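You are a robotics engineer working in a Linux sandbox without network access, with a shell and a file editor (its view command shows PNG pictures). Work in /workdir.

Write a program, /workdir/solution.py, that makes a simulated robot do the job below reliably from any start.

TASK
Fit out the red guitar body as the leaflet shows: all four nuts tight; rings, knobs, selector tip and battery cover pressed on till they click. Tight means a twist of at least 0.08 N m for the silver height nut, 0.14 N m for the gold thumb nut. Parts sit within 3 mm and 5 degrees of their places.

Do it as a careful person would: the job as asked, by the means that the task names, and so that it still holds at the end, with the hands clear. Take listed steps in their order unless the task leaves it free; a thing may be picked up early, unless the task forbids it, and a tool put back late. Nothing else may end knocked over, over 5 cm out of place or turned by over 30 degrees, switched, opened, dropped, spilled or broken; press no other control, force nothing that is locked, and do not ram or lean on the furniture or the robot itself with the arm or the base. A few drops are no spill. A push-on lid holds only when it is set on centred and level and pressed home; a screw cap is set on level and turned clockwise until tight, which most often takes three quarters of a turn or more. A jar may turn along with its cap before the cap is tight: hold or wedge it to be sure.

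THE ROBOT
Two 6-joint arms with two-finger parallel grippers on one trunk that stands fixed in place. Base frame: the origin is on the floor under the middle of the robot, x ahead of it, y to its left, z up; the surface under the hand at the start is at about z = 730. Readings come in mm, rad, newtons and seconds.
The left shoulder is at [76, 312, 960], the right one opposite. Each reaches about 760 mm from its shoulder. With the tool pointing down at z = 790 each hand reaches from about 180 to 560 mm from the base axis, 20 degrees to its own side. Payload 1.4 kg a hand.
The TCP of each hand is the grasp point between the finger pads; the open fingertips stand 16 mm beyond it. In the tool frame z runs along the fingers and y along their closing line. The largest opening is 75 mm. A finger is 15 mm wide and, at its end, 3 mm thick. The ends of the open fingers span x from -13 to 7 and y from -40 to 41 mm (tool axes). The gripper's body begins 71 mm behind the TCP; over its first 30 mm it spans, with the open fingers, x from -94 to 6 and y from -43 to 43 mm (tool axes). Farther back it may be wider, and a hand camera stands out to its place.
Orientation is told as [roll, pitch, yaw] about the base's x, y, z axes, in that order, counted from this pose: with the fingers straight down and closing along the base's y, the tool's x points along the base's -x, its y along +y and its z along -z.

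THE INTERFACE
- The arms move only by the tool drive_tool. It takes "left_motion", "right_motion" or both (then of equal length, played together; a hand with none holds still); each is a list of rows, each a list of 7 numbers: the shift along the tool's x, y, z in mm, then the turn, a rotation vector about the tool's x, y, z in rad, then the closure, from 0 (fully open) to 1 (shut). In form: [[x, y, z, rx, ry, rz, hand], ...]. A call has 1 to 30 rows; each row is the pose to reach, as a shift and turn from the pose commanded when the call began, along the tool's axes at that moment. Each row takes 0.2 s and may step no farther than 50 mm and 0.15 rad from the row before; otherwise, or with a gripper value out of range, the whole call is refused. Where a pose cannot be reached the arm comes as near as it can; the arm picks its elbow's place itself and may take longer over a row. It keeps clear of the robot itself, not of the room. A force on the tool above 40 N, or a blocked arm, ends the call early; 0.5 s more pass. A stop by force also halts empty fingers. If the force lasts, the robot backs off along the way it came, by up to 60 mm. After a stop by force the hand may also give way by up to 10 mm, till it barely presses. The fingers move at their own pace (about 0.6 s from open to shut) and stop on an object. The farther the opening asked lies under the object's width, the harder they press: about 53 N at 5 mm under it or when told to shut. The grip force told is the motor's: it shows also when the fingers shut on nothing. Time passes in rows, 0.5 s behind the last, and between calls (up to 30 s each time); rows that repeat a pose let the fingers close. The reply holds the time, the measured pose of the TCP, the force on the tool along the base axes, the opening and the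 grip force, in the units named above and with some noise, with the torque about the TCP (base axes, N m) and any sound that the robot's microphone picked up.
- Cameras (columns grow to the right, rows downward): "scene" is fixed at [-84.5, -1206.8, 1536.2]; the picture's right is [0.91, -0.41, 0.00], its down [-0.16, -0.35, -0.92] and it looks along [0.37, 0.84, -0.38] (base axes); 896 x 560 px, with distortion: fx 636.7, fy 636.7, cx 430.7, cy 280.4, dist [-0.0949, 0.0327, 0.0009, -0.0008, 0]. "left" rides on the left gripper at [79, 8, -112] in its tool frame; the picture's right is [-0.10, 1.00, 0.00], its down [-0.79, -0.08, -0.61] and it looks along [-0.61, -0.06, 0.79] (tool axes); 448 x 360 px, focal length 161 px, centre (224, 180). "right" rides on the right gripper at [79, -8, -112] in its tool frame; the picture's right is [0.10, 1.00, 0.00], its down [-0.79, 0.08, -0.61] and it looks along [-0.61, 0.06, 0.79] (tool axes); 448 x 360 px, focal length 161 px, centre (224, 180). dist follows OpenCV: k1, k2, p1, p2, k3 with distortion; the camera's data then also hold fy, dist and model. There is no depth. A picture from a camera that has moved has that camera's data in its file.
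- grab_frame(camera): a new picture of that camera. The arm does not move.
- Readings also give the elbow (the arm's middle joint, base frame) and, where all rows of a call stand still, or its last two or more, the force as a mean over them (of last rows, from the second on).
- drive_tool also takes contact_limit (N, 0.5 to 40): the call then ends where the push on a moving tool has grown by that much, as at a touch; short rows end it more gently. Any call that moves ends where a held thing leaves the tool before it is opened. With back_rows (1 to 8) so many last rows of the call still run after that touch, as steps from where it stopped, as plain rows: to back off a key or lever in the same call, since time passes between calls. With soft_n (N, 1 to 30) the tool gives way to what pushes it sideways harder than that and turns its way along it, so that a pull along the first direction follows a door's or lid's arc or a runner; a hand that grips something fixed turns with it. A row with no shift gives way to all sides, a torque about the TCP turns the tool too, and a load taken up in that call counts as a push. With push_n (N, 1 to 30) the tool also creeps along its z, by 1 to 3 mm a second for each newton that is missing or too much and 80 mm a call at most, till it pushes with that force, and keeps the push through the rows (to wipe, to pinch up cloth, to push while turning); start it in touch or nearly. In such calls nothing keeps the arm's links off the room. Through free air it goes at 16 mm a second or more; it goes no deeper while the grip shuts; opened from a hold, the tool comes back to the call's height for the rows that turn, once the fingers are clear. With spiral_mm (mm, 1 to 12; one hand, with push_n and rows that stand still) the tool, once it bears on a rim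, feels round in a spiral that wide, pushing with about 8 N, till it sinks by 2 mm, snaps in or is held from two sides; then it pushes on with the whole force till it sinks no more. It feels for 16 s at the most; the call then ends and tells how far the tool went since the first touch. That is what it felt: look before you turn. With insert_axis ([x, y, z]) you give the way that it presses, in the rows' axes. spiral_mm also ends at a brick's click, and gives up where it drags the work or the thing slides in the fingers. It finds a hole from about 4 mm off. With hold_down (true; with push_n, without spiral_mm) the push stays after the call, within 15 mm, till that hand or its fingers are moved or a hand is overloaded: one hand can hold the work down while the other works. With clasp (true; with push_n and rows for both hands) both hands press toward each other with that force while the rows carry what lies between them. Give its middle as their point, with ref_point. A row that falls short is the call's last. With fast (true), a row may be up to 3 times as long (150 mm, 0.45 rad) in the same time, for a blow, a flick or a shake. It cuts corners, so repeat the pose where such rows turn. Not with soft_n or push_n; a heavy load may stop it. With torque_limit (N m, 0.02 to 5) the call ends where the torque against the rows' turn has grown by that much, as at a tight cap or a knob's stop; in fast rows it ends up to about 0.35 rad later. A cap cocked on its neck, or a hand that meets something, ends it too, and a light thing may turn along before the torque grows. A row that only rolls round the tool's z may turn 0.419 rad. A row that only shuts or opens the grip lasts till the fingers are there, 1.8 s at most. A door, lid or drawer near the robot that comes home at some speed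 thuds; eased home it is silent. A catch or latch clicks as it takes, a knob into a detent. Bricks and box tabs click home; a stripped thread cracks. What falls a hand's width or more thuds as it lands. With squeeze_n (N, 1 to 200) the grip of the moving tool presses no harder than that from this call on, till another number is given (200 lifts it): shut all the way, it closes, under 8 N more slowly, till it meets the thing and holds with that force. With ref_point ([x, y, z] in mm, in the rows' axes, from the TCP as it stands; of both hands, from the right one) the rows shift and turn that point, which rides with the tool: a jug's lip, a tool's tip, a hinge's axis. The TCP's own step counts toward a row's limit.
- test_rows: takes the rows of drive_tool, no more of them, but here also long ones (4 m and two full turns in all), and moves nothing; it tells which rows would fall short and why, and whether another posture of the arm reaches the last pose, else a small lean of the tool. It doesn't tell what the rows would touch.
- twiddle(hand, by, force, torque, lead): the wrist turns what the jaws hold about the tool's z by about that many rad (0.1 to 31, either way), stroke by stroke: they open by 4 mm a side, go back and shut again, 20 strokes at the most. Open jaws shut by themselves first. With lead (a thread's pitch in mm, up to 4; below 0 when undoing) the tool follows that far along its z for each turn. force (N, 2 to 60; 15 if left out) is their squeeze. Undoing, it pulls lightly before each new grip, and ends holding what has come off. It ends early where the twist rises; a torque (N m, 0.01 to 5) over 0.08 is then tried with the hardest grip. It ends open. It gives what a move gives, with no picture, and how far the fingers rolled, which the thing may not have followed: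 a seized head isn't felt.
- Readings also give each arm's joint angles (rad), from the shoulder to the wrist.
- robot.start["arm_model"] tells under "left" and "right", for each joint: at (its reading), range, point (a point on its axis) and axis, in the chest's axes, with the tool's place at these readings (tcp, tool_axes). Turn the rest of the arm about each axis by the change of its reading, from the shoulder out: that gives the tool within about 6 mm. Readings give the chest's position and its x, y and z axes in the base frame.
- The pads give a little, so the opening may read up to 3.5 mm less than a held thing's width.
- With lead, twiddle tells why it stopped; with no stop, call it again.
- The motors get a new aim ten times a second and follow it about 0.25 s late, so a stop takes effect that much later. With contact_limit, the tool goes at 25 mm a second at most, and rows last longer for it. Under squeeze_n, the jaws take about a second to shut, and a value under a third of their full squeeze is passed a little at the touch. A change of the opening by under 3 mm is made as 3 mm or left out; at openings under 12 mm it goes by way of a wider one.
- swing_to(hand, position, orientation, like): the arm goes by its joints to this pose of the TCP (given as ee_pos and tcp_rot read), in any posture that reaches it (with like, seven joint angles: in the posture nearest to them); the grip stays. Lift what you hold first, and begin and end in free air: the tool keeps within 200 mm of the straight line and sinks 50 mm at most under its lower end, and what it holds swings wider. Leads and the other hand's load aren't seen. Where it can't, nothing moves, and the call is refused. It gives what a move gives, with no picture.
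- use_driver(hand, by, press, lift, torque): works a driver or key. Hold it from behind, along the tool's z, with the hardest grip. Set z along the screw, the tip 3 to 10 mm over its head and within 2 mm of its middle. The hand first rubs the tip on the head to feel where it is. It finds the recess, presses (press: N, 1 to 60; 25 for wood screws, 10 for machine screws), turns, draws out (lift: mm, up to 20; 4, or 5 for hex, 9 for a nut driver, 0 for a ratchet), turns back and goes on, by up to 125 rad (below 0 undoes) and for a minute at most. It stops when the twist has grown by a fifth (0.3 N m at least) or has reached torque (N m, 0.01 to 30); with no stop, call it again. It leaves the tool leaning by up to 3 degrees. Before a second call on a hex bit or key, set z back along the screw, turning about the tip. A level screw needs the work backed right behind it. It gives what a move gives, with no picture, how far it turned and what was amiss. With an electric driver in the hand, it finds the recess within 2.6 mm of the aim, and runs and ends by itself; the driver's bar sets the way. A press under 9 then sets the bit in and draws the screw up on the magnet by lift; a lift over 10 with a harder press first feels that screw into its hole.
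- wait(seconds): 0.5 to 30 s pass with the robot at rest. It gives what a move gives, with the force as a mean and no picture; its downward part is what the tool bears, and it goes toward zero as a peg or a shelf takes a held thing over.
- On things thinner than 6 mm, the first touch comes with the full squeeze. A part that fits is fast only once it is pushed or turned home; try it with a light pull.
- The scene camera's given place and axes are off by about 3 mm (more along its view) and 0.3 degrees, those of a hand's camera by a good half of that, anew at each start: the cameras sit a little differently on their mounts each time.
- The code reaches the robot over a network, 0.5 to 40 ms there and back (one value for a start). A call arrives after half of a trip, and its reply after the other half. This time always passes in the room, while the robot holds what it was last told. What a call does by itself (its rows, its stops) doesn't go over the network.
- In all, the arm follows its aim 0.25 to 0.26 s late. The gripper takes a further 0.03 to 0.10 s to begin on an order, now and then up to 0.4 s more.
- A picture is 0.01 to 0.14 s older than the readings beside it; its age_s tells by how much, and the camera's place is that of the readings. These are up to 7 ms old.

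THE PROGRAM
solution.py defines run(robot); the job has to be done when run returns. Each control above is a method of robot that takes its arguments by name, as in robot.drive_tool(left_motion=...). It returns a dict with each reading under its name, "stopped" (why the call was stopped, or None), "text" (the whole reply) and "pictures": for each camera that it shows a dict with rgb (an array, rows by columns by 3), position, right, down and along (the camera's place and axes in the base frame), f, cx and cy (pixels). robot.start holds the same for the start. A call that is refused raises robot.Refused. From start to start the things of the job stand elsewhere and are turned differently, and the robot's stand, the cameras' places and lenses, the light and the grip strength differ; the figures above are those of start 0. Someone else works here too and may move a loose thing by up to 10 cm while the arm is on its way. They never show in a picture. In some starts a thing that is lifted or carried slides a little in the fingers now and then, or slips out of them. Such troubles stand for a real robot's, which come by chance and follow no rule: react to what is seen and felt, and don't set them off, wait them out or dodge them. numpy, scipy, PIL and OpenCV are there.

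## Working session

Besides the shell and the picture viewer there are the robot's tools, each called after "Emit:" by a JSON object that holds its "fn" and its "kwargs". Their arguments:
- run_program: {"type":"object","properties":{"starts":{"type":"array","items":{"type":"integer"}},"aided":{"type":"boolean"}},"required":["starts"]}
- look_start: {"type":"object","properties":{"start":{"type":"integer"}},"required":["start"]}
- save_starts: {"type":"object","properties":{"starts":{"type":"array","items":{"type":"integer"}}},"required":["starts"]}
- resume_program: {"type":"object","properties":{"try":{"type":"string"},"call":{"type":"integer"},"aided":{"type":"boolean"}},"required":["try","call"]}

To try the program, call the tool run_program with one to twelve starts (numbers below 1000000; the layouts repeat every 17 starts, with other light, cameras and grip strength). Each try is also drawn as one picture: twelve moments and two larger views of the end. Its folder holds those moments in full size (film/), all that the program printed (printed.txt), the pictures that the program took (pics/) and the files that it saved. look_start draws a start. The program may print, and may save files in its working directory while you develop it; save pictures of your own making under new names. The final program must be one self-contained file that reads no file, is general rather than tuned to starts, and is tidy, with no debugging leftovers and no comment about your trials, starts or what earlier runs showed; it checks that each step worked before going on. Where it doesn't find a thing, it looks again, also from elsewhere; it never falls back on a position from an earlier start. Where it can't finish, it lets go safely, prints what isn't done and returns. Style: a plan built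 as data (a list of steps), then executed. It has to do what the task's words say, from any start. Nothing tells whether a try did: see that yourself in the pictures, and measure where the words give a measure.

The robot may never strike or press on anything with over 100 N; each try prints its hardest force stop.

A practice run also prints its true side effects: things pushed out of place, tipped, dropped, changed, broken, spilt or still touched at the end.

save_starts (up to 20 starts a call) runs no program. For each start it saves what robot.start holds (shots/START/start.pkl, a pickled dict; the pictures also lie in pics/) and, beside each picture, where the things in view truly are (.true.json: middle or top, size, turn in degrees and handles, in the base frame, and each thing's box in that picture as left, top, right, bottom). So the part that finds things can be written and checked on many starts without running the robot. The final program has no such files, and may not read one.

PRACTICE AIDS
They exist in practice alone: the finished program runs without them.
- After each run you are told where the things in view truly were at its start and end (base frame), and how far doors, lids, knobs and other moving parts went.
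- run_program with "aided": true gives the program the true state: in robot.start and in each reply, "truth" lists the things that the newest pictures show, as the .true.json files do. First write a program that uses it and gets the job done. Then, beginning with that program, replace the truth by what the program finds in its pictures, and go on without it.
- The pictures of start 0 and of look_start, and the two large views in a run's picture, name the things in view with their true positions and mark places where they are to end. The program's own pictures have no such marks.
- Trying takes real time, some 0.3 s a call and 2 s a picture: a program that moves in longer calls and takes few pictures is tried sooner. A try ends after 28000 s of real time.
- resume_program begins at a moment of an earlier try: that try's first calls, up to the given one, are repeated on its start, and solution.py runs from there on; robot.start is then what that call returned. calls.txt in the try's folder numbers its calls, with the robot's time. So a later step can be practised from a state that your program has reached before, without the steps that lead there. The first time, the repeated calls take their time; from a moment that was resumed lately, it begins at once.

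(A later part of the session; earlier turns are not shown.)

```bash
cd /workdir && cat dev/45_hand.py dev/30_fit.py
```

```text
# ---------------------------------------------------------------- driving a hand

SAFE_Z = 56.0  # over the body's top face, nothing of the job stands this high
PARKED = np.array([-0.75, 0.05, 1.75, 1.35, 1.57, 0.0])
SHAKE = np.array([1, 1, -1, 1, 1, 1])  # the joints swing so that they move the tool little
MILD = np.repeat([1.15, -1.05, 0.92, -0.8], 2)  # a shake's rows, in shares of the joints' friction
THOROUGH = np.repeat([1.35, -1.24, 1.13, -1.02, 0.91, -0.8], 2)
MOST_STRAIN = np.array([0.21, 0.125])  # how far (rad) the shoulder and the wrist can be strained before they stall
HAND_CORNERS = np.array([[x, y, z] for x, z in ((7, 16), (-6, 16), (-94, -71), (100, -100)) for y in (-40, 40)], float)


class Trouble(Exception):
    """A step did not go as it should."""


class Hand:
    """One arm with its gripper and camera. Poses are the true ones, in the guitar body's frame."""

    def __init__(self, robot, side):
        self.robot, self.side = robot, side
        self.geometry = Geometry(robot.start, side)
        self.chain = self.geometry.chain
        self.opening, self.load = FULL_OPENING, None
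        self.hold = self.grasp = None  # the load's pose in the tool's frame: as last seen, and as it was taken
        self.clicks, self.ground = 0, None
        self.bias = np.eye(4)  # what the last picture added to the pose that the geometry gives
        self.take(robot.start)
        self.aim, self.trim, self.backlash = self.q, np.zeros(6), 0.0

    def take(self, reply):
        self.reply = reply
        self.q = self.chain.inverse(read_pose(reply, self.side))
        self.width = reply[self.side + "_width"]
        self.listen(reply)

    def listen(self, reply):
        heard = str(reply.get("heard"))
        self.clicks += ("snap" in heard or "click" in heard) - ("pop" in heard)
        note(tag="text", text=extra(reply.get("text", "")))

    @property
    def lag(self):
        """How far each joint trails its command; for the first, to which side its play is taken up."""
        return np.r_[self.backlash, (self.aim - self.q)[1:]]

    @property
    def lead(self):
        """What has to be added to the joints' commands so that they rest where they should."""
        return self.trim - DROOP * self.chain.gravity(self.q) / STIFFNESS

    @property
    def pose(self):
        return self.bias @ self.geometry.tool(self.q, self.lag)

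    @property
    def shoulder(self):
        return apply(inv(self.geometry.body), self.chain.shoulder)

    def joints(self, goal):
        """The joint angles for a pose; at the end of the arm's reach the tool leans a little to get there."""
        axis = unit(cross(goal[:3, 3] - self.shoulder, Z))
        for lean in np.arange(0, 0.3, 0.005):
            q = self.geometry.joints(inv(self.bias) @ nudge(goal, np.r_[0, 0, 0, lean * axis]))
            if q[2] > 0.49 and self.chain.room(q) > -0.1:
                return np.clip(q, self.chain.low + 0.035, self.chain.high - 0.035)
        raise Trouble("a pose was out of reach")

    def play(self, path, **options):
        """Run through these joint angles, one a row. False if the robot stopped on the way."""
        closure = 1 - self.opening / FULL_OPENING
        for i in range(0, len(path), 24):
            back = inv(self.chain.forward(self.aim))
            steps = [back @ self.chain.forward(q) for q in path[i:i + 24]]
            rows = [[*T[:3, 3].tolist(), *rotvec(T[:3, :3]).tolist(), closure] for T in steps]
            self.take(self.robot.drive_tool(**{self.side + "_motion": rows}, **options))
            self.aim = path[i + len(rows) - 1]
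            self.backlash = np.interp(self.aim[0] - self.q[0], [-0.005, -0.003, 0.003, 0.005], [-0.006, 0, 0, 0.006])
            if self.reply["stopped"] or "out of reach" in self.reply["text"]:
                self.relax()
                return False
        return True

    def relax(self):
        """Command the pose that the hand is in, so that it presses on nothing."""
        self.aim, side = self.q, self.side
        with contextlib.suppress(self.robot.Refused):
            self.take(self.robot.swing_to(hand=side, position=self.reply[side + "_ee_pos"],
                                          orientation=self.reply[side + "_tcp_rot"],
                                          like=self.reply[side + "_joint angles"]))

    def grip(self, opening, **options):
        self.opening = float(np.clip(opening, 0, FULL_OPENING))
        return self.play([self.aim], **options)

    def paced(self, path, step=40.0, turn=0.11):
        """Commands that lead along a path of joint angles in spite of the friction, with a gentle start and end."""
        path = np.array([self.q, *path])
        poses = [self.chain.forward(q) for q in path]
        moves = np.array([twist_to(a, b) for a, b in zip(poses, poses[1:])])
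        cost = np.maximum(np.linalg.norm(moves[:, :3], axis=1) / step, np.linalg.norm(moves[:, 3:], axis=1) / turn)
        done = np.r_[0, np.cumsum(cost + 1e-6)]
        n = int(np.ceil(done[-1])) + 1
        share = np.cumsum(np.minimum(np.minimum(np.arange(n) + 0.5, n - 0.5 - np.arange(n)), 1))
        rows = np.array([np.interp(np.r_[0, share] / share[-1] * done[-1], done, column) for column in path.T]).T
        return [q + self.lead + self.chain.friction(q) * np.clip(move / 0.01, -1, 1)
                for q, move in zip(rows[1:], np.diff(rows, axis=0))]

    def line(self, start, goal, n=6):
        twist = twist_to(start, goal)
        return [self.joints(nudge(start, twist * t)) for t in np.linspace(0, 1, n + 1)[1:]]

    def lowest(self, T):
        points = HAND_CORNERS if self.load is None else np.vstack([HAND_CORNERS, apply(self.hold, self.load.kind.corners)])
        return apply(T, points)[:, 2].min()

    def headroom(self, T, floor=SAFE_Z):
        """How far the hand at this pose stays over a floor and over the things that stand fixed on the bench."""
        above = self.ground.clearance(self.geometry, T[None], self.opening)[1, 0] if self.ground else np.inf
        return min(self.lowest(T) - floor, above)

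    def travel(self, goal, rest=2):
        """Go through free air, high over the work; the goal is a pose or joint angles."""
        far = goal.ndim == 1 or np.linalg.norm(twist_to(self.pose, goal) * [1, 1, 0, 60, 60, 60]) > 30
        if far:
            self.bias = np.eye(4)
        end, path = goal if goal.ndim == 1 else self.joints(goal), []
        for q in np.linspace(self.q, end, 13 * far):
            T = self.geometry.tool(q)
            with contextlib.suppress(Trouble):
                path.append(q if self.headroom(T) > 0 else self.joints(raised(T, -self.headroom(T))))
        if not self.play(self.in_rows(self.paced(path + [end]) + [end + self.lead] * rest)):
            raise Trouble("the arm was stopped on its way")
        if far and rest:
            self.relax()

    def rise(self, height):
        self.glide(raised(self.pose, height), shake=(), step=8)

    def glide(self, goal, force=None, shake=MILD, step=5.0):
        """Go straight to a pose, leading each joint by its friction, and shake the joints to rest on it; gives the miss."""
        start = self.pose
        way = twist_to(start, goal)
        n = int(max(np.linalg.norm(way[:3]) / step, np.linalg.norm(way[3:]) / 0.06)) + 1
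        line = np.array([self.q, *self.line(start, goal, n)])
        friction = self.chain.friction(line[-1])
        path = list(line[1:] + friction * np.clip(np.diff(line, axis=0) * n / 0.002, -1, 1))
        path += [line[-1] + share * SHAKE * friction for share in (*shake, 0)] if len(shake) else path[-1:] * 2
        if not self.play(self.in_rows(np.array(path) + self.lead + (0 if force is None else self.strain(force)))):
            raise Trouble("the hand was stopped")
        return twist_to(goal, self.pose)

    def settle(self, goal, within=0.8):
        """Come to rest on a pose in free air, learning what the joints fall short by."""
        for slack in (1, 1.15, 1.3, 1.5, 2):
            miss = self.glide(goal, shake=THOROUGH, step=10)
            limit = 0.5 * self.chain.friction(self.q)
            self.trim = np.clip(self.trim + 0.2 * (self.joints(goal) - self.q), -limit, limit)
            if np.linalg.norm(miss[:3] * [1, 1, 0.4]) < slack * within:
                break

    def come_down(self, goal, height, within):
        """Go down to a pose from over it, anew if the hand misses it; gives the miss."""
        for attempt in range(4):
            if attempt or np.linalg.norm(twist_to(goal, self.pose) * [1, 1, 0, 40, 40, 40]) > 2 * within:
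                self.settle(raised(goal, height), within)
            miss = self.glide(goal)[:3]
            if np.linalg.norm(miss) > within + 0.5:
                miss = self.glide(goal, shake=1.15 * MILD)[:3]
            if np.linalg.norm(miss) < within + 1.5:
                break
        return miss

    def rates(self):
        """How the TCP moves with each joint."""
        return self.geometry.body[:3, :3].T @ self.chain.jacobian(self.q)[:3]

    def dip(self, depth):
        """Go down (or up) a little by the shoulder alone, which alone keeps its line in spite of the friction."""
        turn, aim = -depth / self.rates()[2, 1], self.aim.copy()
        aim[1] = (self.q + self.lead + np.sign(turn) * self.chain.friction(self.q))[1]
        if not self.play([aim + share * turn * np.eye(6)[1] for share in np.linspace(0, 1, int(abs(depth) / 2.5) + 2)]):
            raise Trouble("the hand was stopped")

    def over(self, goal, height):
        """The pose from which a dip by this height ends on the goal."""
        way = self.rates()[:, 1]
        return frame(goal[:3, 3] + way * height / way[2], goal[:3, :3])

    def circle(self, start, centre, turn, force=0.0):
        """Turn the tool about the upright line through the centre; gives the twist that it is left with."""
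        n = int(abs(turn) / 0.11) + 1
        line = np.array([self.joints(about(centre, t) @ start) for t in np.linspace(0, turn, n + 1)])
        friction = np.array([self.chain.friction(q) for q in line])
        path = line + friction * np.clip(np.gradient(line, axis=0) * n / abs(turn) / 0.04, -1, 1) + self.lead
        if force:
            path += [self.strain(-force * Z, apply(inv(start), centre), q) for q in line]
        if not self.play(self.in_rows([*path, path[-1]])):
            raise Trouble("the hand was stopped in a turn")
        return self.reply[self.side + "_wrist_torque"][2]

    def wiggle(self, force=2.0, size=3.0, rows=12):
        """Push down with the shoulder and the elbow, and stir the wrist so that the load slides into a hole."""
        strain, friction = self.strain(-force * Z), self.chain.friction(self.q)
        aim = self.q + self.lead + strain + friction * np.sign(strain) * [0, 1, 0, 0, 0, 0]
        turns = np.arange(rows) * np.pi / 2.5
        stir = size * np.sin(np.linspace(0.5, np.pi, rows))[:, None] ** 0.5 * 0.8 * friction
        stir *= np.c_[np.zeros((rows, 3)), np.cos(turns), np.sin(turns), 0.7 * np.cos(1.6 * turns)]
        self.play(self.in_rows(aim + stir))

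    def strain(self, force, point=None, q=None):
        """How far each joint's command has to lead so that a point of the tool pushes with this force."""
        q = self.q if q is None else q
        point = point if point is not None else np.zeros(3) if self.load is None else self.hold[:3, 3]
        jacobian = self.chain.jacobian(q, apply(self.chain.forward(q), point))[:3]
        return jacobian.T @ (self.geometry.body[:3, :3] @ force) / (1000 * STIFFNESS)

    def pushing(self, force, point):
        """The strain for a downward push, which leans toward the forearm as far as the weak wrist needs it."""
        straight, aside = self.strain(-force * Z, point), np.array([self.strain(way, point) for way in (X, Y)])
        excess = straight[3:5] - np.clip(straight[3:5], -MOST_STRAIN[1], MOST_STRAIN[1])
        strain = straight - np.linalg.solve(aside[:, 3:5].T, excess) @ aside
        return strain * min(1, MOST_STRAIN[0] / np.abs(strain[:3]).max())

    def press(self, most, point=None):
        """Push down harder and harder, up to this force or till there is a click, and ease off."""
        rest, last, clicks = self.q + self.lead, self.pushing(2, point), self.clicks
        for force in np.arange(14, most + 1, 6):
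            strain = self.pushing(force, point)
            if not self.play(self.in_rows([*(rest + np.linspace(last, strain, 5)[1:]), rest + strain, rest + strain])):
                say(f"    press {force} stopped {last_stop()}")
                return
            last = strain
            say(f"    press {force} {reading(self)} strain {strain * 100}")
            if self.clicks > clicks:
                break
        self.play(self.in_rows(rest + np.linspace(last, self.pushing(2, point), 6)[1:]))
        say(f"    eased {reading(self)}")

    def in_rows(self, path):
        """The path, with steps that are too long for a row cut up."""
        rows, last = [], self.aim
        for q in path:
            move = twist_to(self.chain.forward(last), self.chain.forward(q))
            n = int(max(np.linalg.norm(move[:3]) / 42, np.linalg.norm(move[3:]) / 0.13)) + 1
            rows += list(np.linspace(last, q, n + 1)[1:])
            last = q
        return rows

    def look(self):
        reply = self.robot.grab_frame(camera=self.side)
        picture = reply["pictures"][self.side]
        self.listen(reply)
        self.bias = np.eye(4)
        T = self.pose
        pieces = hand_pieces(self.width) + ([(self.load.kind.shape, self.hold)] if self.load else [])
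        view = View(picture, T @ self.geometry.mount, [(shape, T @ local) for shape, local in pieces])
        view.tool = T
        note(tag="view", view=view)
        return view

    def gaze(self, target, distance, tilt, turn=0.0, lean=0.0):
        """The tool pose from which the camera sees the target clear of the fingers."""
        out = target - self.shoulder
        R = rot(np.arctan2(out[1], out[0]) * Z) @ rot(lean * X) @ rot(-tilt * Y) @ rot(turn * Z) @ DOWN
        return frame(target - R @ (self.geometry.mount[:3, 3] + distance * unit(np.array([-0.17, 0, 1]))), R)

    def reachable_gaze(self, target, distance, tilt=0.0, turn=0.0, lean=0.0, floor=SAFE_Z):
        """The gaze nearest to the one asked that the arm can take, or None."""
        for more in (0, 0.15, -0.15, 0.3, -0.3, 0.45, 0.6, 0.75, 0.9):
            for farther in (0, 25, 50, 80):
                T = self.gaze(target, distance + farther, tilt + more, turn, lean)
                if self.chain.room(self.geometry.rough_joints(T)) > 0.08 and self.headroom(T, floor) > 0:
                    return T
        return None

# ---------------------------------------------------------------- fitting shapes to pictures


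class View:
    """A hand camera's picture, the camera's pose, and the things that hide parts of it."""

    def __init__(self, picture, pose, screens=()):
        self.rgb = np.ascontiguousarray(picture["rgb"])
        self.pixels = self.rgb.astype(np.float32)
        self.f = picture["f"]
        self.centre = np.array([picture["cx"], picture["cy"]]) - 0.5
        self.size = np.array(self.rgb.shape[1::-1])
        self.pose, self.screens, self.tensors = pose, list(screens), {}

    @property
    def eye(self):
        return self.pose[:3, 3]

    def labels(self):
        return recognise(self.rgb)

    def gold(self):
        """How much each spot of the labels has the colour of gold."""
        r, g, b = cv2.resize(self.pixels, None, fx=0.5, fy=0.5, interpolation=cv2.INTER_AREA).transpose(2, 0, 1)
        return np.clip((0.55 - (b + 3) / (g + 3)) / 0.2, 0, 1)

    def slopes(self, blur):
        """The structure tensor of the colours (xx, xy, yy), smoothed over so many pixels."""
        if blur not in self.tensors:
            dx, dy = (cv2.Sobel(self.pixels, -1, i, 1 - i, scale=0.125) for i in (1, 0))
            tensor = np.dstack([(dx * dx).sum(2), (dx * dy).sum(2), (dy * dy).sum(2)])
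            size = np.sqrt(tensor[..., :1] + tensor[..., 2:])
            ridge = (size / (cv2.dilate(size, np.ones((3, 3), np.uint8))[..., None] + 1e-3)) ** 2
            self.tensors[blur] = cv2.GaussianBlur(tensor * (ridge / (size + 12)) ** 2, (0, 0), blur)
        return self.tensors[blur]

    def move(self, change):
        """Correct the camera's pose, and with it that of the hand."""
        self.pose, self.tool = change @ self.pose, change @ self.tool
        self.screens = [(shape, change @ T) for shape, T in self.screens]

    def project(self, points):
        local = (points - self.eye) @ self.pose[:3, :3]
        depth = np.maximum(local[..., 2], 1.0)
        return local[..., :2] / depth[..., None] * self.f + self.centre, depth

    def rays(self, uv):
        xy = (np.asarray(uv, float) - self.centre) / self.f
        return unit(np.concatenate([xy, np.ones_like(xy[..., :1])], -1) @ self.pose[:3, :3].T)

    def shows(self, points, margin=2, screens=(), owners=None):
        """Which points are in the picture and not behind a screen, other than the shape that they belong to."""
        uv, depth = self.project(points)
        ok = (depth > 20) & (uv > margin).all(1) & (uv < self.size - 1 - margin).all(1)
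        for shape, T in [*self.screens, *screens]:
            ask, back = ok & np.not_equal(owners, shape), inv(T)
            if ask.any():
                ok[ask] = ~shape.blocks(apply(back, points[ask]), apply(back, self.eye))
        return ok


def sample(image, uv, how=cv2.INTER_LINEAR):
    uv = uv.astype(np.float32)
    return cv2.remap(image, uv[..., 0], uv[..., 1], how, borderMode=cv2.BORDER_REPLICATE)


def edge_evidence(view, pieces, T, reach, screens=()):
    """Look across each visible model edge for colour steps.

    pieces are (shape, pose in the model's frame). Gives the edge points, the derivative of
    their offset (px) by the model's twist, their weights, and the offsets and strengths
    of the three best steps at each.
    """
    rows, owners = [], []
    for shape, local in pieces:
        pose = T @ local
        e = shape.seen_from(apply(inv(pose), view.eye))
        rows.append(np.c_[apply(pose, e[:, :3]), e[:, 3:6] @ pose[:3, :3].T, e[:, 13:]])
        owners += [shape] * len(e)
    e = np.vstack(rows)
    e = e[view.shows(e[:, :3], 2, screens, np.array(owners, object))]
    if len(e) < 3:
        return None
    points = e[:, :3]
    uv, depth = view.project(points)
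    along = view.project(points + 0.1 * e[:, 3:6])[0] - uv
    weight = e[:, 6] * np.minimum(np.linalg.norm(along, axis=1) * 10, 1.5)
    along = unit(along)
    normal = np.c_[-along[:, 1], along[:, 0]]
    steps = np.arange(-reach - 1.5, reach + 1.6, 0.5)
    line = uv[:, None] + steps[:, None] * normal[:, None]
    profile = sum(sample(view.pixels, line + s * along[:, None], cv2.INTER_CUBIC)
                  for s in (-0.8, 0, 0.8)) / 3
    change = profile[:, 3:] - profile[:, :-3]
    steps = (steps[3:] + steps[:-3]) / 2
    size = np.where(e[:, 7:] > 0, np.maximum(change[..., 0], 0) * 1.5, np.linalg.norm(change, axis=2))
    before, middle, after = size[:, :-2], size[:, 1:-1], size[:, 2:]
    peak = np.where((middle > before) & (middle >= after), middle, 0)
    offset = steps[1:-1] + 0.25 * np.clip((after - before) / (2 * middle - before - after + 1e-3), -1, 1)
    near_best = cv2.dilate(size, np.ones((1, 11), np.uint8))[:, 1:-1]
    strength = peak ** 2 / (peak ** 2 + 18 ** 2) * np.minimum(1.6 * peak / (near_best + 1e-3), 1) ** 2
    best = np.argsort(-strength * np.exp(-0.5 * (offset / reach) ** 2), 1)[:, :3]
    pull = np.c_[normal * view.f, -((uv - view.centre) * normal).sum(1)] / depth[:, None]
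    pull = pull @ view.pose[:3, :3].T
    slope = np.c_[pull, cross(points - T[:3, 3], pull)]
    return points, slope, weight, np.take_along_axis(offset, best, 1), np.take_along_axis(strength, best, 1)


@dataclass
class Fit:
    pose: np.ndarray
    information: np.ndarray  # what the pictures alone tell of the pose
    score: float = 0.0  # the share of the visible edges that were found
    amount: float = 0.0  # how much edge was visible

    @property
    def found(self):
        return self.score * self.amount


def fit(views, pieces, start, cov, reaches=(5, 3, 2), prior=None, screens=()):
    """Move a model from its start pose until its edges lie on those of the pictures."""
    if isinstance(pieces, Shape):
        pieces = [(pieces, np.eye(4))]
    prior = start if prior is None else prior
    stiffness = np.linalg.inv(cov)
    result = Fit(start, np.zeros((6, 6)))
    for reach in reaches:
        found = [edge_evidence(view, pieces, result.pose, reach, screens) for view in views]
        found = [f for f in found if f is not None]
        if not found:
            break
        _, slope, weight, offset, strength = (np.concatenate(part) for part in zip(*found))
        home, step = twist_to(result.pose, prior), np.zeros(6)
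        for sigma in np.geomspace(0.55 * reach, max(0.2 * reach, 0.6), 6):
            match = strength * np.exp(-0.5 * ((offset - (slope @ step)[:, None]) / sigma) ** 2)
            share = match / (match.sum(1, keepdims=True) + 0.1)
            trust = weight / max(sigma, 0.8) ** 2
            information = slope.T @ (slope * (trust * share.sum(1))[:, None])
            wish = slope.T @ (trust * (share * offset).sum(1))
            step = np.linalg.solve(information + stiffness, wish + stiffness @ home)
        match = strength * np.exp(-0.5 * ((offset - (slope @ step)[:, None]) / 0.7) ** 2)
        result = Fit(nudge(result.pose, step), information, weight @ match.max(1) / weight.sum(), weight.sum())
    return result
```

```bash
cd /workdir && cat dev/60_see.py dev/20_shapes.py
```

```text
# ---------------------------------------------------------------- recognising and locating the parts

NET_WIDTHS = (20, 32, 40, 40)
NET_DOWN, NET_UP = (1, 2, 2, 1), (0, 1, 1)  # the residual layers at each level
RANDOM = np.random.default_rng(0)


def recognise(rgb):
    """Label a picture at half its size with a small U-shaped convolutional net.

    The channels are the chance of each kind of part, that of any part, and how far up
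    its own axis (0 to 1) the part's visible surface is.
    """
    stream = io.BytesIO(zlib.decompress(base64.b85decode("".join(NET_WEIGHTS.split()))))

    def layer(x, n, size=1):
        scale, bias = np.frombuffer(stream.read(4 * n), "<f2").reshape(2, n).astype(np.float32)
        weights = np.frombuffer(stream.read(size * size * x.shape[2] * n), np.int8).reshape(size, size, -1, n) * scale
        padded = np.pad(x, [(size // 2,) * 2] * 2 + [(0, 0)])
        return bias + sum(padded[i:i + len(x), j:j + x.shape[1]] @ weights[i, j] for i, j in np.ndindex(size, size))

    def residual(x, times):
        for _ in range(times):
            x = x + np.maximum(layer(x, x.shape[2], 3), 0)
        return x

    x = np.sqrt(np.pad(rgb, [(0, -n % 16) for n in rgb.shape[:2]] + [(0, 0)], "edge") / np.float32(255)) * 4 - 2.4
    levels = []
    for n, times in zip(NET_WIDTHS, NET_DOWN):
        x = np.concatenate([x[i::2, j::2] for i, j in np.ndindex(2, 2)], 2)
        x = residual(np.maximum(layer(x, n, 1 if levels else 3), 0), times)
        levels.append(x)
    for skip, times in zip(levels[-2::-1], NET_UP):
        x = residual(skip + layer(x, skip.shape[2]).repeat(2, 0).repeat(2, 1), times)
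    x = layer(x, len(KINDS) + 2)[:rgb.shape[0] // 2, :rgb.shape[1] // 2]
    odds = np.exp(x[..., :-1] - x[..., :-1].max(2, keepdims=True))
    chance = odds[..., 1:] / odds.sum(2, keepdims=True)
    return np.dstack([chance, chance.sum(2), x[..., -1]])


class Chart:
    """How strongly each kind of part has been seen on each spot of the bench; near and new pictures count most."""

    CELL = 4.0

    def __init__(self, ground, body):
        axes = [np.arange(a, a + n * ground.CELL, self.CELL) for a, n in zip(ground.CORNER, ground.SIZE)]
        self.xy = np.stack(np.meshgrid(*axes), -1)
        self.height = ground.height(self.xy)
        on_table = ((self.xy > TABLE.min(0)) & (self.xy < TABLE.max(0))).all(2)
        self.bench = on_table & (self.height < 1) & (self.xy @ body[0, :2] + body[0, 3] > TRUNK_CORNER[0] + 50)
        self.seen = np.zeros((*self.height.shape, len(KINDS)), np.float32)
        self.weight = np.zeros(self.height.shape, np.float32)

    def add(self, view, screens):
        points = np.dstack([self.xy, self.height + 7])
        distance = np.linalg.norm(points - view.eye, axis=2)
        ok = self.bench & (distance < np.minimum(480, 2.8 * (view.eye[2] - self.height)))
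        ok[ok] = view.shows(points[ok], 4, screens)
        weight = (200 / distance[ok]) ** 4
        self.weight[ok] = np.minimum(self.weight[ok], 0.6) + weight
        i, j = np.clip(view.project(points[ok])[0] / 2, 0, view.size / 2 - 1).astype(int).T
        self.seen[ok] += (weight / self.weight[ok])[:, None] * (view.labels[j, i, :len(KINDS)] - self.seen[ok])

    def forget(self, kind, place, radius):
        near = np.linalg.norm(self.xy - place[:2], axis=2) < radius
        self.seen[near, KINDS.index(kind)], self.weight[near] = 0, np.minimum(self.weight[near], 0.1)

    def expect(self, part):
        """Enter a part that has just been set down."""
        near = np.linalg.norm(self.xy - part.place[:2], axis=2) < np.sqrt(part.kind.area / np.pi)
        self.seen[near], self.weight[near] = np.eye(len(KINDS))[KINDS.index(part.kind)], 0.6

    def spots(self, kind, taken, n):
        """The n likeliest places of this kind, away from those that are taken."""
        sigma = 0.5 * kind.radius + 3
        mass = cv2.GaussianBlur(self.seen[..., KINDS.index(kind)], (0, 0), sigma / self.CELL)
        mass *= 2 * np.pi * (sigma ** 2 + 0.25 * kind.radius ** 2) / kind.area
        found = []
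        for i in range(len(taken) + n):
            peak = np.unravel_index(mass.argmax(), mass.shape)
            spot = taken[i][:2] if i < len(taken) else self.xy[peak]
            if i >= len(taken) and mass[peak] > 0.1:
                found.append(np.r_[spot, self.height[peak]])
            mass[np.linalg.norm(self.xy - spot, axis=2) < kind.radius + 14] = 0
        return found


class Likeness:
    """How well a part at given poses matches some pictures: their labels (up to 1) and their edges (as much again)."""

    def __init__(self, kind, views, place):
        self.kind, self.looks = kind, []
        z = kind.skin[:, 2]
        self.level = (z - kind.bottom) / (kind.top - kind.bottom) if kind.gold is None else z > kind.gold
        for view in views:
            labels = view.labels
            own, other = labels[..., KINDS.index(kind)], labels[..., -2] - labels[..., KINDS.index(kind)]
            uv = np.stack(np.meshgrid(*[np.arange(0.5, n, 2) for n in view.size]), -1)
            middle, depth = view.project(place)
            near = np.linalg.norm(uv - middle, axis=2) < (1.5 * kind.radius + 30) * view.f / depth
            rays, clear = view.rays(uv[near]), np.zeros(own.shape, np.float32)
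            beyond = view.eye + rays * ((place[2] + 1 - view.eye[2]) / np.minimum(rays[:, 2], -0.05))[:, None]
            clear[near] = view.shows(beyond, 0, FIXTURES[:1], kind.shape)
            gain = 2 * own + other - 1
            cue = (own * (not kind.two_sided), labels[..., -1]) if kind.gold is None else ((own + other) * clear, view.gold)
            labels = np.dstack([np.where(clear > 0, gain, 0.6 * np.maximum(gain, 0)), *cue, clear])
            self.looks.append((view, labels, np.linalg.norm(view.eye - place) ** -2))

    def __call__(self, R, p, blur=None):
        total = sum(weight * (self.filling(view, labels, R, p) + (self.edges(view, labels, R, p, blur) if blur else 0))
                    for view, labels, weight in self.looks)
        return total / sum(weight for _, _, weight in self.looks)

    def of(self, pose):
        return self(pose[None, :3, :3], pose[None, :3, 3], 0.5)[0]

    def filling(self, view, labels, R, p):
        kind = self.kind
        points = kind.skin @ R.transpose(0, 2, 1) + p[:, None]
        area = np.maximum((unit(view.eye - p)[:, None] @ R)[:, 0] @ kind.facing.T, 0) / kind.area
        uv = view.project(points)[0]
        gain, trust, level, _ = sample(labels, uv / 2 - 0.25).transpose(2, 0, 1)
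        area *= in_sight(view, points, uv)
        return (area * (gain - 1.2 * trust * np.abs(level - self.level))).sum(1)

    def edges(self, view, labels, R, p, blur):
        eye = ((view.eye - p)[:, None] @ R)[:, 0]
        e = self.kind.shape.edges
        seen = self.kind.edge_sights[(unit(eye) @ SIGHTS.T).argmax(1)]
        sight = unit(eye[:, None] - e[:, :3])
        f1, f2 = (sight * e[:, 6:9]).sum(-1), (sight * e[:, 9:12]).sum(-1)
        seen = seen & np.where(e[:, 12] > 0, f1 * f2 < 0, np.maximum(f1, f2) > 0.12)
        i, j = np.nonzero(seen)
        points = (R[i] @ e[j, :3, None])[..., 0] + p[i]
        uv = view.project(points)[0]
        along = view.project(points + 0.1 * (R[i] @ e[j, 3:6, None])[..., 0])[0] - uv
        weight = e[j, 13] * np.linalg.norm(along, axis=1) * in_sight(view, points, uv)
        weight *= sample_list(labels, uv / 2 - 0.25)[:, 3]
        xx, xy, yy = sample_list(view.slopes(blur), uv).T
        dx, dy = unit(along).T
        step = np.maximum(xx * dy * dy - 2 * xy * dx * dy + yy * dx * dx - 0.5 * (xx * dx * dx + 2 * xy * dx * dy + yy * dy * dy), 0)
        found = np.sqrt(step)
        usual = self.kind.edge_length * view.f / np.linalg.norm(view.eye - p, axis=1) * 0.1
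        return 2 * np.bincount(i, weight * (found - 0.3), len(R)) / usual


def sample_list(image, uv):
    padded = np.pad(uv, [(0, -len(uv) % 256), (0, 0)])
    return sample(image, padded.reshape(-1, 256, 2)).reshape(len(padded), -1)[:len(uv)] if len(uv) else np.zeros((0, image.shape[2]))


def in_sight(view, points, uv):
    """Which of these points lie in the picture and not behind the board's edge."""
    share = np.clip((BOARD_Z - BODY_Z - points[..., 2:]) / (view.eye[2] - points[..., 2:]), 0, 1)
    crossing = points[..., :2] + share * (view.eye[:2] - points[..., :2])
    behind = (share[..., 0] > 0.005) & ((crossing > BOARD.min(0)) & (crossing < BOARD.max(0))).all(-1)
    return ((uv > 0) & (uv < view.size)).all(-1) & ~behind


def evolve(value, R, p, shift, turn, blurs, size=60, along=False):
    """A random search for the pose of the highest value, from these poses, in ever smaller steps.

    shift and turn are the first steps' sizes along each axis, or their directions if along is set.
    """
    for i, blur in enumerate(blurs):
        best = np.argsort(-value(R, p, blur))[np.arange(size) % 5]
        step = RANDOM.normal(size=(size, 6)) * 0.72 ** i * (np.arange(size) >= 5)[:, None]
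        step = step[:, [0, 0, 0, 3, 3, 3]] if along else step
        R, p = Rotation.from_rotvec(step[:, 3:] * turn).as_matrix() @ R[best], p[best] + step[:, :3] * shift
    values = value(R, p, blurs[-1])
    return frame(p[values.argmax()], R[values.argmax()])


def locate(kind, views, ground, spot, leaning=True):
    """How well the pictures show a part near a spot, and its pose there: flat, or leaning on something."""
    likeness = Likeness(kind, views, spot)
    feet = np.vstack([kind.corners, kind.skin[::3]])

    def gaps(R, p):
        points = feet @ R.transpose(0, 2, 1) + p[:, None]
        return points[..., 2] - ground.floor(points[..., :2])

    def standing(R, p, blur):
        p[:, 2] -= gaps(R, p).min(1)
        return likeness(R, p, blur)

    def free(R, p, blur):
        gap = gaps(R, p)
        return likeness(R, p, blur) - 0.04 * np.maximum(gap.min(1), 0) + 0.4 * np.minimum(gap + 0.5, 0).mean(1)

    def rated(pose, unlikely=0.0):
        R, p = pose[None, :3, :3], pose[None, :3, 3]
        gap = gaps(R, p)[0]
        borne = apply(pose, feet[gap < max(gap.min(), 0) + 1.5])[:, :2].astype(np.float32)
        tipping = -cv2.pointPolygonTest(cv2.convexHull(borne), pose[:2, 3].tolist(), True)
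        return free(R, p, 0.5)[0] - np.clip(0.03 * (tipping - 1), 0, 0.25) - unlikely, pose

    found = []
    for up in kind.lies:
        for quarter in range(1 if kind.round and abs(up[2]) == 1 else 4 if kind.round or kind is BATTERY else 2):
            R = np.array([rot(yaw * Z) @ turn_onto(up, Z) for yaw in (quarter + np.arange(200) / 200) * np.pi / 2])
            p = spot + RANDOM.normal(size=(len(R), 3)) * (5 + 0.1 * kind.radius)
            found.append(rated(evolve(standing, R, p, 3.0, 0.25 * Z, (None, None, None, 1.2, 1.2, 0.5, 0.5, 0.5))))
    flat = sorted(found, key=lambda entry: -entry[0])
    for (_, pose), toward in itertools.product(flat[:2 * leaning], (X, Y, -X, -Y)):
        slant = RANDOM.uniform(0.3, 1.0, (300, 1)) ** (1 + kind.radius / 25)
        R = Rotation.from_rotvec(slant * (toward + RANDOM.normal(size=(300, 3)) * 0.3)).as_matrix() @ pose[:3, :3]
        pose = evolve(free, R, pose[:3, 3] + RANDOM.normal(size=(300, 3)) * 3, 2.0, 3.5 / kind.radius, (None, None, 1.2, 1.2, 1.2))
        pose = fit(views, kind.shape, pose, spread([2, 2, 1.2], 0.15), (3, 2, 2)).pose
        if min(angle(pose[:3, :3] @ up, Z) for up in kind.lies) * kind.radius > 2.5:
            found.append(rated(pose, 0.06))
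    return max(found, key=lambda entry: entry[0])

# ---------------------------------------------------------------- the things of the job (mm)

TABLE_Z, BOARD_Z, BODY_Z = 730.0, 742.0, 778.0
SHAFT_X = 27.6


def pickup_shape():
    side = rectangle(37.3, 69.1, corner=2)
    shape = Shape().solid((side, -11), (side, 11.6), (rectangle(35.3, 67.1, corner=1), 12.6))
    shape.prism(rectangle(34, 66), -13, -11, weight=0).mark(rectangle(36.3, 68.1), 12.7, weight=0.5)
    for x in (-9, 9):
        for y in (np.arange(6) - 2.5) * 10.2:
            shape.mark(circle(2.5, x, y, 6), 13.6, weight=0.6)
    return shape


def bar_shape(width, length, half, y, bore):
    shape = Shape().prism(rectangle(width, length), -half, half)
    return shape.mark(circle(bore, 0, y, 10), half).mark(circle(bore, 0, -y, 10), half).rounded(0.15)


def plate_shape():
    shape = Shape().prism(rectangle(92, 30, corner=9), -2, 1.3)
    for x in (-SHAFT_X, SHAFT_X):
        shape.lathe((8.5, -16.5), (10, -15), (10, -2), x=x, weight=0.5).lathe((5.3, 1.3), (5.3, 3), x=x, weight=0)
        shape.lathe((2.7, 1.3), (2.7, 13.6), (1, 16.5), x=x, weight=1.5)
    return shape.rounded(-0.1)


def selector_shape():
    shape = Shape(2).lathe((8.6, -21), (8.6, -5), weight=0.6).lathe((16, -5), (16, -3.7))
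    return shape.lathe((7.5, -3.7), (7.5, 4.5)).lathe((1.8, 4.5), (1.8, 18.5), (0.7, 20.5), weight=1.5)


def battery_shape():
    shape = Shape().prism(rectangle(44.8, 25.4, -1.5), -8.5, 8.5)
    shape.prism(rectangle(3, 18, 22.4), -3, 3, weight=0).rounded(0.35)
    band = np.c_[np.full(4, 7.5), rectangle(25.4, 17)]  # where the white end begins
    for a, b in zip(band, np.roll(band, -1, 0)):
        shape.line(a, b, *[unit((a + b) * [0, 1, 1])] * 2, weight=2)
    return shape


def ring_shape():
    outer, inner = rectangle(52, 92), rectangle(39.6, 72.1)
    shape = Shape()
    shape.edges = Shape().prism(outer, -4, 4).mark(inner, 4).mark(inner, -4).rounded(0.25).edges
    for i in range(4):
        shape.prism(np.array([outer[i - 1], outer[i], inner[i], inner[i - 1]]), -4, 4, weight=0)
    return shape


def nut_shape(r, half, bore):
    shape = Shape(2).lathe((r, -half), (r, half))
    return shape.mark(circle(bore, n=10), half).mark(circle(bore, n=10), -half, -1).rounded(0.15)


def knob_shape():
    shape = Shape(2).lathe((10.6, -7.9), (10, 5.3), (8.6, 8.4)).lathe((10, -8.5), (10, -7.9), weight=0)
    return shape.mark(circle(8.5), 8.5, weight=1.5).mark(circle(3.2, n=10), -8.5, -1, weight=0.3)


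def tip_shape():
    dome = [(5.9 * np.cos(t), 5 + 4.6 * np.sin(t)) for t in (0, 0.45, 0.9, 1.35)]
    return Shape(1.5).lathe((6, -9.5), *dome).mark(circle(2.1, n=10), -9.5, -1)


def cover_shape():
    shape = Shape().prism(rectangle(66, 58, corner=2.7), -4, -0.9)
    return shape.prism(rectangle(33, 11.2), -0.9, 9, weight=0.4).prism(rectangle(56, 48), -9, -4, weight=0).rounded(0.3)


def finger_shape(side):
    """One finger about the TCP, with its inner face at y = 0, and the outline that the camera sees."""
    def section(front, back, outer, outer_back):
        return np.array([[front, 0], [front, outer], [back, outer_back], [back, 0]]) * [1, side]
    waist = (section(7, -22, 5.2, 3), -7)
    shape = Shape(2).solid((section(7, -5, 2, 2), 15.5), waist, weight=0)
    shape.solid(waist, (section(8, -80, 26, 12), -64), weight=0)
    facing = unit(np.array([0.6, 0, -0.8]))
    for nodes in ([[8.1, 0.7, 13.7], [6.8, 4.2, 3.5], [6.8, 5.2, -7.5], [7.7, 20.4, -47.5]],
                  [[-3.7, -0.4, 13.7], [-17, -0.4, -1.5], [-49.5, 1.9, -37.5]]):
        nodes = np.array(nodes) * [1, side, 1]
        for a, b in zip(nodes, nodes[1:]):
            shape.line(a, b, facing, facing)
    return shape


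FINGERS = {side: finger_shape(side) for side in (-1, 1)}
PALM = Shape().prism(rectangle(104, 96, -42), -101, -60, weight=0).lathe((34, -240), (34, -101), x=-44, weight=0)


def hand_pieces(width):
    return [(FINGERS[side], frame([0, side * width / 2, 0])) for side in (-1, 1)] + [(PALM, np.eye(4))]


# The guitar body's frame lies in its top face, with x toward the neck.
OUTLINE = np.array([
    (-170, 0), (-167, 35), (-160, 66), (-144, 97), (-119, 118), (-91, 126), (-56, 124), (-35, 114), (-10, 97),
    (10, 90), (30, 88), (50, 93), (81, 104), (116, 108), (147, 102), (167, 90), (172, 77), (162, 60), (131, 50),
    (111, 35), (106, 19), (106, -22), (94, -48), (107, -73), (107, -94), (93, -106), (71, -109), (40, -100),
    (15, -90), (-5, -87), (-30, -92), (-56, -106), (-81, -123), (-111, -126), (-137, -117), (-154, -97),
    (-165, -63), (-169, -30)], float)
BOARD, TABLE = rectangle(850, 330, 3.2, -20.1), rectangle(1400, 470, 0, 15)
LEAFLET_X, LEAFLET_Y, LEAFLET_SLOPE = 240, 198, 3.0  # the room that the leaflet takes as it leans behind the board
TAIL_X, TAIL_Y, TAIL_TOP = -126.5, 41.0, 25.0
BRIDGE_X, BRIDGE_Y, BRIDGE_TOP = -79.3, 37.0, 21.0
PICKUP_X = (-28.5, 47.6)
PLATE_AT, BATTERY_AT, SELECTOR_AT = (-94.0, -83.1), (-88.5, 88.0), (65.7, -78.2)


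def pocket_shapes():
    """Each pocket's rim, and the hollow under it."""
    def pocket(rim, depth, *hollows):
        hollow = Shape()
        for outline in hollows or [rim]:
            hollow.prism(outline, -depth, 1, weight=0)
        return Shape(3).mark(rim, 0, rim=True), hollow
    corner = np.array([[49.5, 27.4], [21.2, 27.4], [21.2, 48]]) / 2
    half = np.vstack([corner, corner[::-1] * [-1, 1]])
    return {"silver pickup": pocket(rectangle(38.9, 70.9, PICKUP_X[0]), 14),
            "black pickup": pocket(rectangle(38.9, 70.9, PICKUP_X[1]), 14),
            "plate": pocket(rectangle(79.2, 21.7, *PLATE_AT), 17),
            "battery": pocket(np.vstack([half, -half]) + BATTERY_AT, 22.5,
                              rectangle(49.5, 27.4, *BATTERY_AT), rectangle(21.2, 48, *BATTERY_AT)),
            "selector": pocket(circle(9.5, *SELECTOR_AT, 16), 18)}


class Body(Shape):
    """The guitar body, which hides what lies behind it or in it, except through its pockets."""

    def __init__(self):
        super().__init__()
        x, y = OUTLINE.T
        for part in (x <= -30, (x >= -35) & (x <= 50), (x >= 30) & (y > 0), (x >= 40) & (x <= 107) & (y < 95)):
            self.prism(OUTLINE[part], BOARD_Z - BODY_Z, -0.5, weight=0)

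    def blocks(self, points, eye):
        hidden = super().blocks(points, eye)
        under = points[hidden]
        crossing = under + (eye - under) * (-under[:, 2:] / (eye[2] - under[:, 2:]))
        hidden[hidden] = np.min([hollow.gap(crossing) for hollow in HOLLOWS], 0) > 0
        return hidden


def posts_shape():
    shape = Shape(2)
    for x, y, top in ((TAIL_X, TAIL_Y, TAIL_TOP), (BRIDGE_X, BRIDGE_Y, BRIDGE_TOP)):
        for side in (-1, 1):
            shape.lathe((2.2, 0), (2.2, top - 1.5), (1, top), x=x, y=side * y)
    return shape


POCKETS = {name: rim for name, (rim, _) in pocket_shapes().items()}
HOLLOWS = [hollow for _, hollow in pocket_shapes().values()]
BODY, POSTS = Body(), posts_shape()
BODY_PLAY = spread([1.5, 1.5, 0.05], [1e-4, 1e-4, 0.008])  # how far the body shifts between its pegs
BOARD_EDGE = Shape(10).mark(BOARD, BOARD_Z - BODY_Z, weight=0.7)
LEAFLET = Shape().solid((rectangle(2 * LEAFLET_X, 100, 0, LEAFLET_Y + 50), TABLE_Z - BODY_Z),
                        (rectangle(2 * LEAFLET_X, 10, 0, LEAFLET_Y + 95), 280), weight=0)
FIXTURES = [(BODY, np.eye(4)), (LEAFLET, np.eye(4))]
```

```bash
cd /workdir && cat truthlist.py | head -30; cat exp/rec.py; cat exp/full.py; cat rl.py; cat tmp/nuts.py
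```

```text
import json,glob,sys
from collections import defaultdict
by=defaultdict(list)
keys=set()
for i in range(17):
    seen={}
    for c in ['scene','left','right']:
        for t in json.load(open(f'shots/{i}/pics/000_{c}.true.json'))['things']:
            seen[(t['name'],tuple(t.get('centre',t.get('top'))))]=t
            keys|=set(t)
    for (n,c),t in seen.items(): by[n].append((i,t))
print(keys)
for n,l in by.items():
    print(n, l[0][1]['size'])
    print('   ', ' | '.join('%d:(%d,%d,%d) y%d%s'%(i,*t['centre'],t['yaw'],(' T%d'%t['tilt']) if t['tilt'] else '') for i,t in l))


import pickle, time, traceback, collections
LOG = collections.deque(maxlen=40); SEEN = {}; OUT = []
np.set_printoptions(suppress=True, precision=1, linewidth=200)
class TimeUp(BaseException): pass
def record(entry):
    if not OUT: OUT.append(open('log.pkl', 'wb'))
    LOG.append(entry); pickle.dump(entry, OUT[0])
class Rec:
    "records every call"
    def __init__(s, robot):
        s.r, s.start, s.Refused, s.n, s.truth, s.t = robot, robot.start, robot.Refused, 0, robot.start.get('truth'), 0
        record(dict(call='start', start=robot.start))
    def __getattr__(s, name):
        def call(**kw):
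            if time.time() - T0 > CAP: raise TimeUp
            rep = getattr(s.r, name)(**kw); s.n += 1; s.t = rep.get('t', s.t)
            if rep.get('truth'): s.truth = rep['truth']
            keep = dict(rep)
            if name == 'grab_frame':
                for t in rep.get('truth') or []: SEEN[(t['name'], tuple(np.round(np.array(t['centre']) / 8)))] = t
            else: keep.pop('truth', None)
            if keep.get('pictures'): keep['pictures'] = {c: {**p, 'rgb': cv2.imencode('.png', np.ascontiguousarray(p['rgb']), [cv2.IMWRITE_PNG_COMPRESSION, 1])[1]} for c, p in keep['pictures'].items()}
            record(dict(n=s.n, call=name, args=kw, reply=keep))
            return rep
        return call
def note(**kw):
    if kw.get('tag') == 'text':
        if 'heard' in kw['text']: say('    ' + kw['text'][kw['text'].index('heard'):][:60])
    elif kw.get('tag') == 'view': kw['view'].n = BENCH[0].hands[0].robot.n
    else: record(dict(call='note', **kw))
def dump(robot, hands):
    record(dict(call='geo', geo={h.side: {k: v for k, v in h.geometry.__dict__.items() if k != 'chain'} for h in hands})); OUT[0].flush()
CAP = 4200; T0 = time.time(); real_run = run; BENCH = []
_init = Bench.__init__
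def _new(self, robot): _init(self, robot); BENCH.append(self)
Bench.__init__ = _new
NAMES = {'black guitar pickup': BLACK_PICKUP, 'silver guitar pickup': SILVER_PICKUP, 'silver guitar bridge': BRIDGE, 'gold tailpiece': TAILPIECE, 'silver control plate': PLATE, 'pickup selector': SELECTOR, 'blue preamp battery': BATTERY, 'cream pickup ring': RING, 'silver height nut': HEIGHT_NUT, 'gold thumb nut': THUMB_NUT, 'black control knob': KNOB, 'orange selector tip': TIP, 'black battery cover': COVER}
def say(text): open('say.txt', 'a').write(text + '\n'); note(tag='say', text=text)
def extra(text): return ' | '.join(l for l in text.split('\n') if not l.startswith(('left_', 'right_', 'chest', 'head', 't:', 'left joints', 'right joints', 'truth')))[:300]
def reading(hand):
    r = hand.reply; s = hand.side
    return 'z %.1f F %s w %.1f' % (hand.pose[2, 3], r[s + '_ft_force'], hand.width)
def _true(hand, part):
    b = hand.geometry.body; B = frame([1.35, .9, 0]) @ inv(frame([467 + 50 * round((b[0, 3] - 467) / 50), 42 + 50 * round((b[1, 3] - 42) / 50), 778], rot(-np.pi / 2 * Z)))
    ts = [(apply(B, t['centre']), t) for t in hand.robot.truth or [] if NAMES.get(t['name']) is part.kind]
    return min(ts, key=lambda a: np.linalg.norm(a[0] - part.place)) if ts else (None, None)
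def against_truth(hand, part):
    p, t = _true(hand, part)
    return '' if t is None else 'err %s trueT %s' % (part.place - p, t.get('tilt'))
def truth_only(hand, part):
    if not hand.robot.start.get('truth'): return ''
    p, t = _true(hand, part)
    return '' if t is None else 'true %s yaw %s T %s' % (p, t['yaw'], t.get('tilt'))
def known_parts(bench):
    seen = SEEN; dump(None, bench.hands)
    h = bench.hands[0]; keep = h.robot.truth; h.robot.truth = list(seen.values()); out = []
    for p in bench.parts:
        q, t = _true(h, p)
        if t is not None and np.linalg.norm(q - p.place) > 8: out.append('%s off %.0f' % (p.kind.name, np.linalg.norm(q - p.place)))
    h.robot.truth = keep
    return 'body %s known %d %s' % (h.geometry.body[:2, 3], len(bench.parts), out)
def run(robot):
    robot = Rec(robot)
    try: real_run(robot)
    except Exception: say(traceback.format_exc()); print('CRASH')
    except TimeUp: say('TIME UP'); print('TIME UP')
    say('end t %.0f call %d real %.0f cpu %.0f' % (robot.t, robot.n, time.time() - T0, time.process_time()))
    dump(robot, BENCH[0].hands)
def last_stroke():
    e = [e for e in LOG if e['call'] == 'drive_tool'][-1]; r = e['reply']; side = 'left' if 'left_motion' in e['args'] else 'right'
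    return 'Tz %s F %s' % (r[side + '_wrist_torque'][2], r[side + '_ft_force'])
def last_stop():
    for e in list(LOG)[::-1][:14]:
        if e['call'] == 'drive_tool' and (e['reply']['stopped'] or 'out of reach' in e['reply']['text']): return extra(e['reply']['text'])
    return ''
FAILED, BUGS = [], []
_do_step = do_step
def do_step(bench, step):
    robot = bench.hands[0].robot
    say(f"{step.kind.name} t {robot.t:.0f} call {robot.n} real {time.time() - T0:.0f} cpu {time.process_time():.0f}"); dump(robot, bench.hands)
    if step.on in FAILED: return
    try: return _do_step(bench, step)
    except Trouble as error: say(f'  FAILED {error}'); print('FAILED', step.kind.name)
    except Exception:
        say('  BUG ' + traceback.format_exc()[-700:]); print('BUG', step.kind.name); BUGS.append(1)
        if len(BUGS) > 1: raise
        with contextlib.suppress(Trouble): bench.recover()
    FAILED.append(step.kind)
"read run logs"
from lib import *
def readlog(path):
    f=open(path+'/log.pkl','rb'); D=pickle.load(f)
    if 'log' in D: return D
    D['log']=[]
    while True:
        try: e=pickle.load(f)
        except (EOFError,pickle.UnpicklingError): return D
        if e['call']=='geo': D['geo']=e['geo']; D.setdefault('geos',[]).append((len(D['log']),e['geo']))
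        else: D['log'].append(e)
def picture(e):
    p=dict(next(iter(e['reply']['pictures'].values()))); p['rgb']=cv2.imdecode(p['rgb'],1); return p
def geos(d):
    G={}
    for side,old in d['geo'].items():
        g=Geometry(d['start'],side); g.__dict__.update(old); G[side]=g
    return G
def pose_at(G,e,side): return G[side].tool(G[side].chain.inverse(read_pose(e['reply'],side)))
import sys,re,glob
for run in sys.argv[1:]:
  for f in sorted(glob.glob(f'/workdir/runs/{run}_start*/say.txt')):
    L=open(f).read().split('\n')
    cur=None
    for i,l in enumerate(L):
        m=re.match(r'^([a-z ]+) t (\d+) call',l)
        if m:
            if cur: print(f.split('/')[-2],cur['name'][:6],cur['first'],'->',cur['last'],'n',cur['n'],'turned',cur['turned'],'tw',cur['tw'][-4:],cur['tr'])
            cur=dict(name=m[1],first=None,last=None,n=0,turned=None,tw=[],tr='') if 'nut' in m[1] else None
        if cur is None: continue
        m=re.search(r'miss .* true \[(.*)\] yaw (\S+) T (\S+)',l)
        if m:
            z=m[1].split()[-1]; s=f'z{z} T{m[3]}'
            cur['first']=cur['first'] or s; cur['last']=s; cur['n']+=1
        m=re.search(r'turned (\S+) twist (\S+) of (\S+)',l)
        if m: cur['turned']=m[1]; cur['tw'].append(m[2])
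        if 'TROUBLE' in l: cur['tr']+='T'
```

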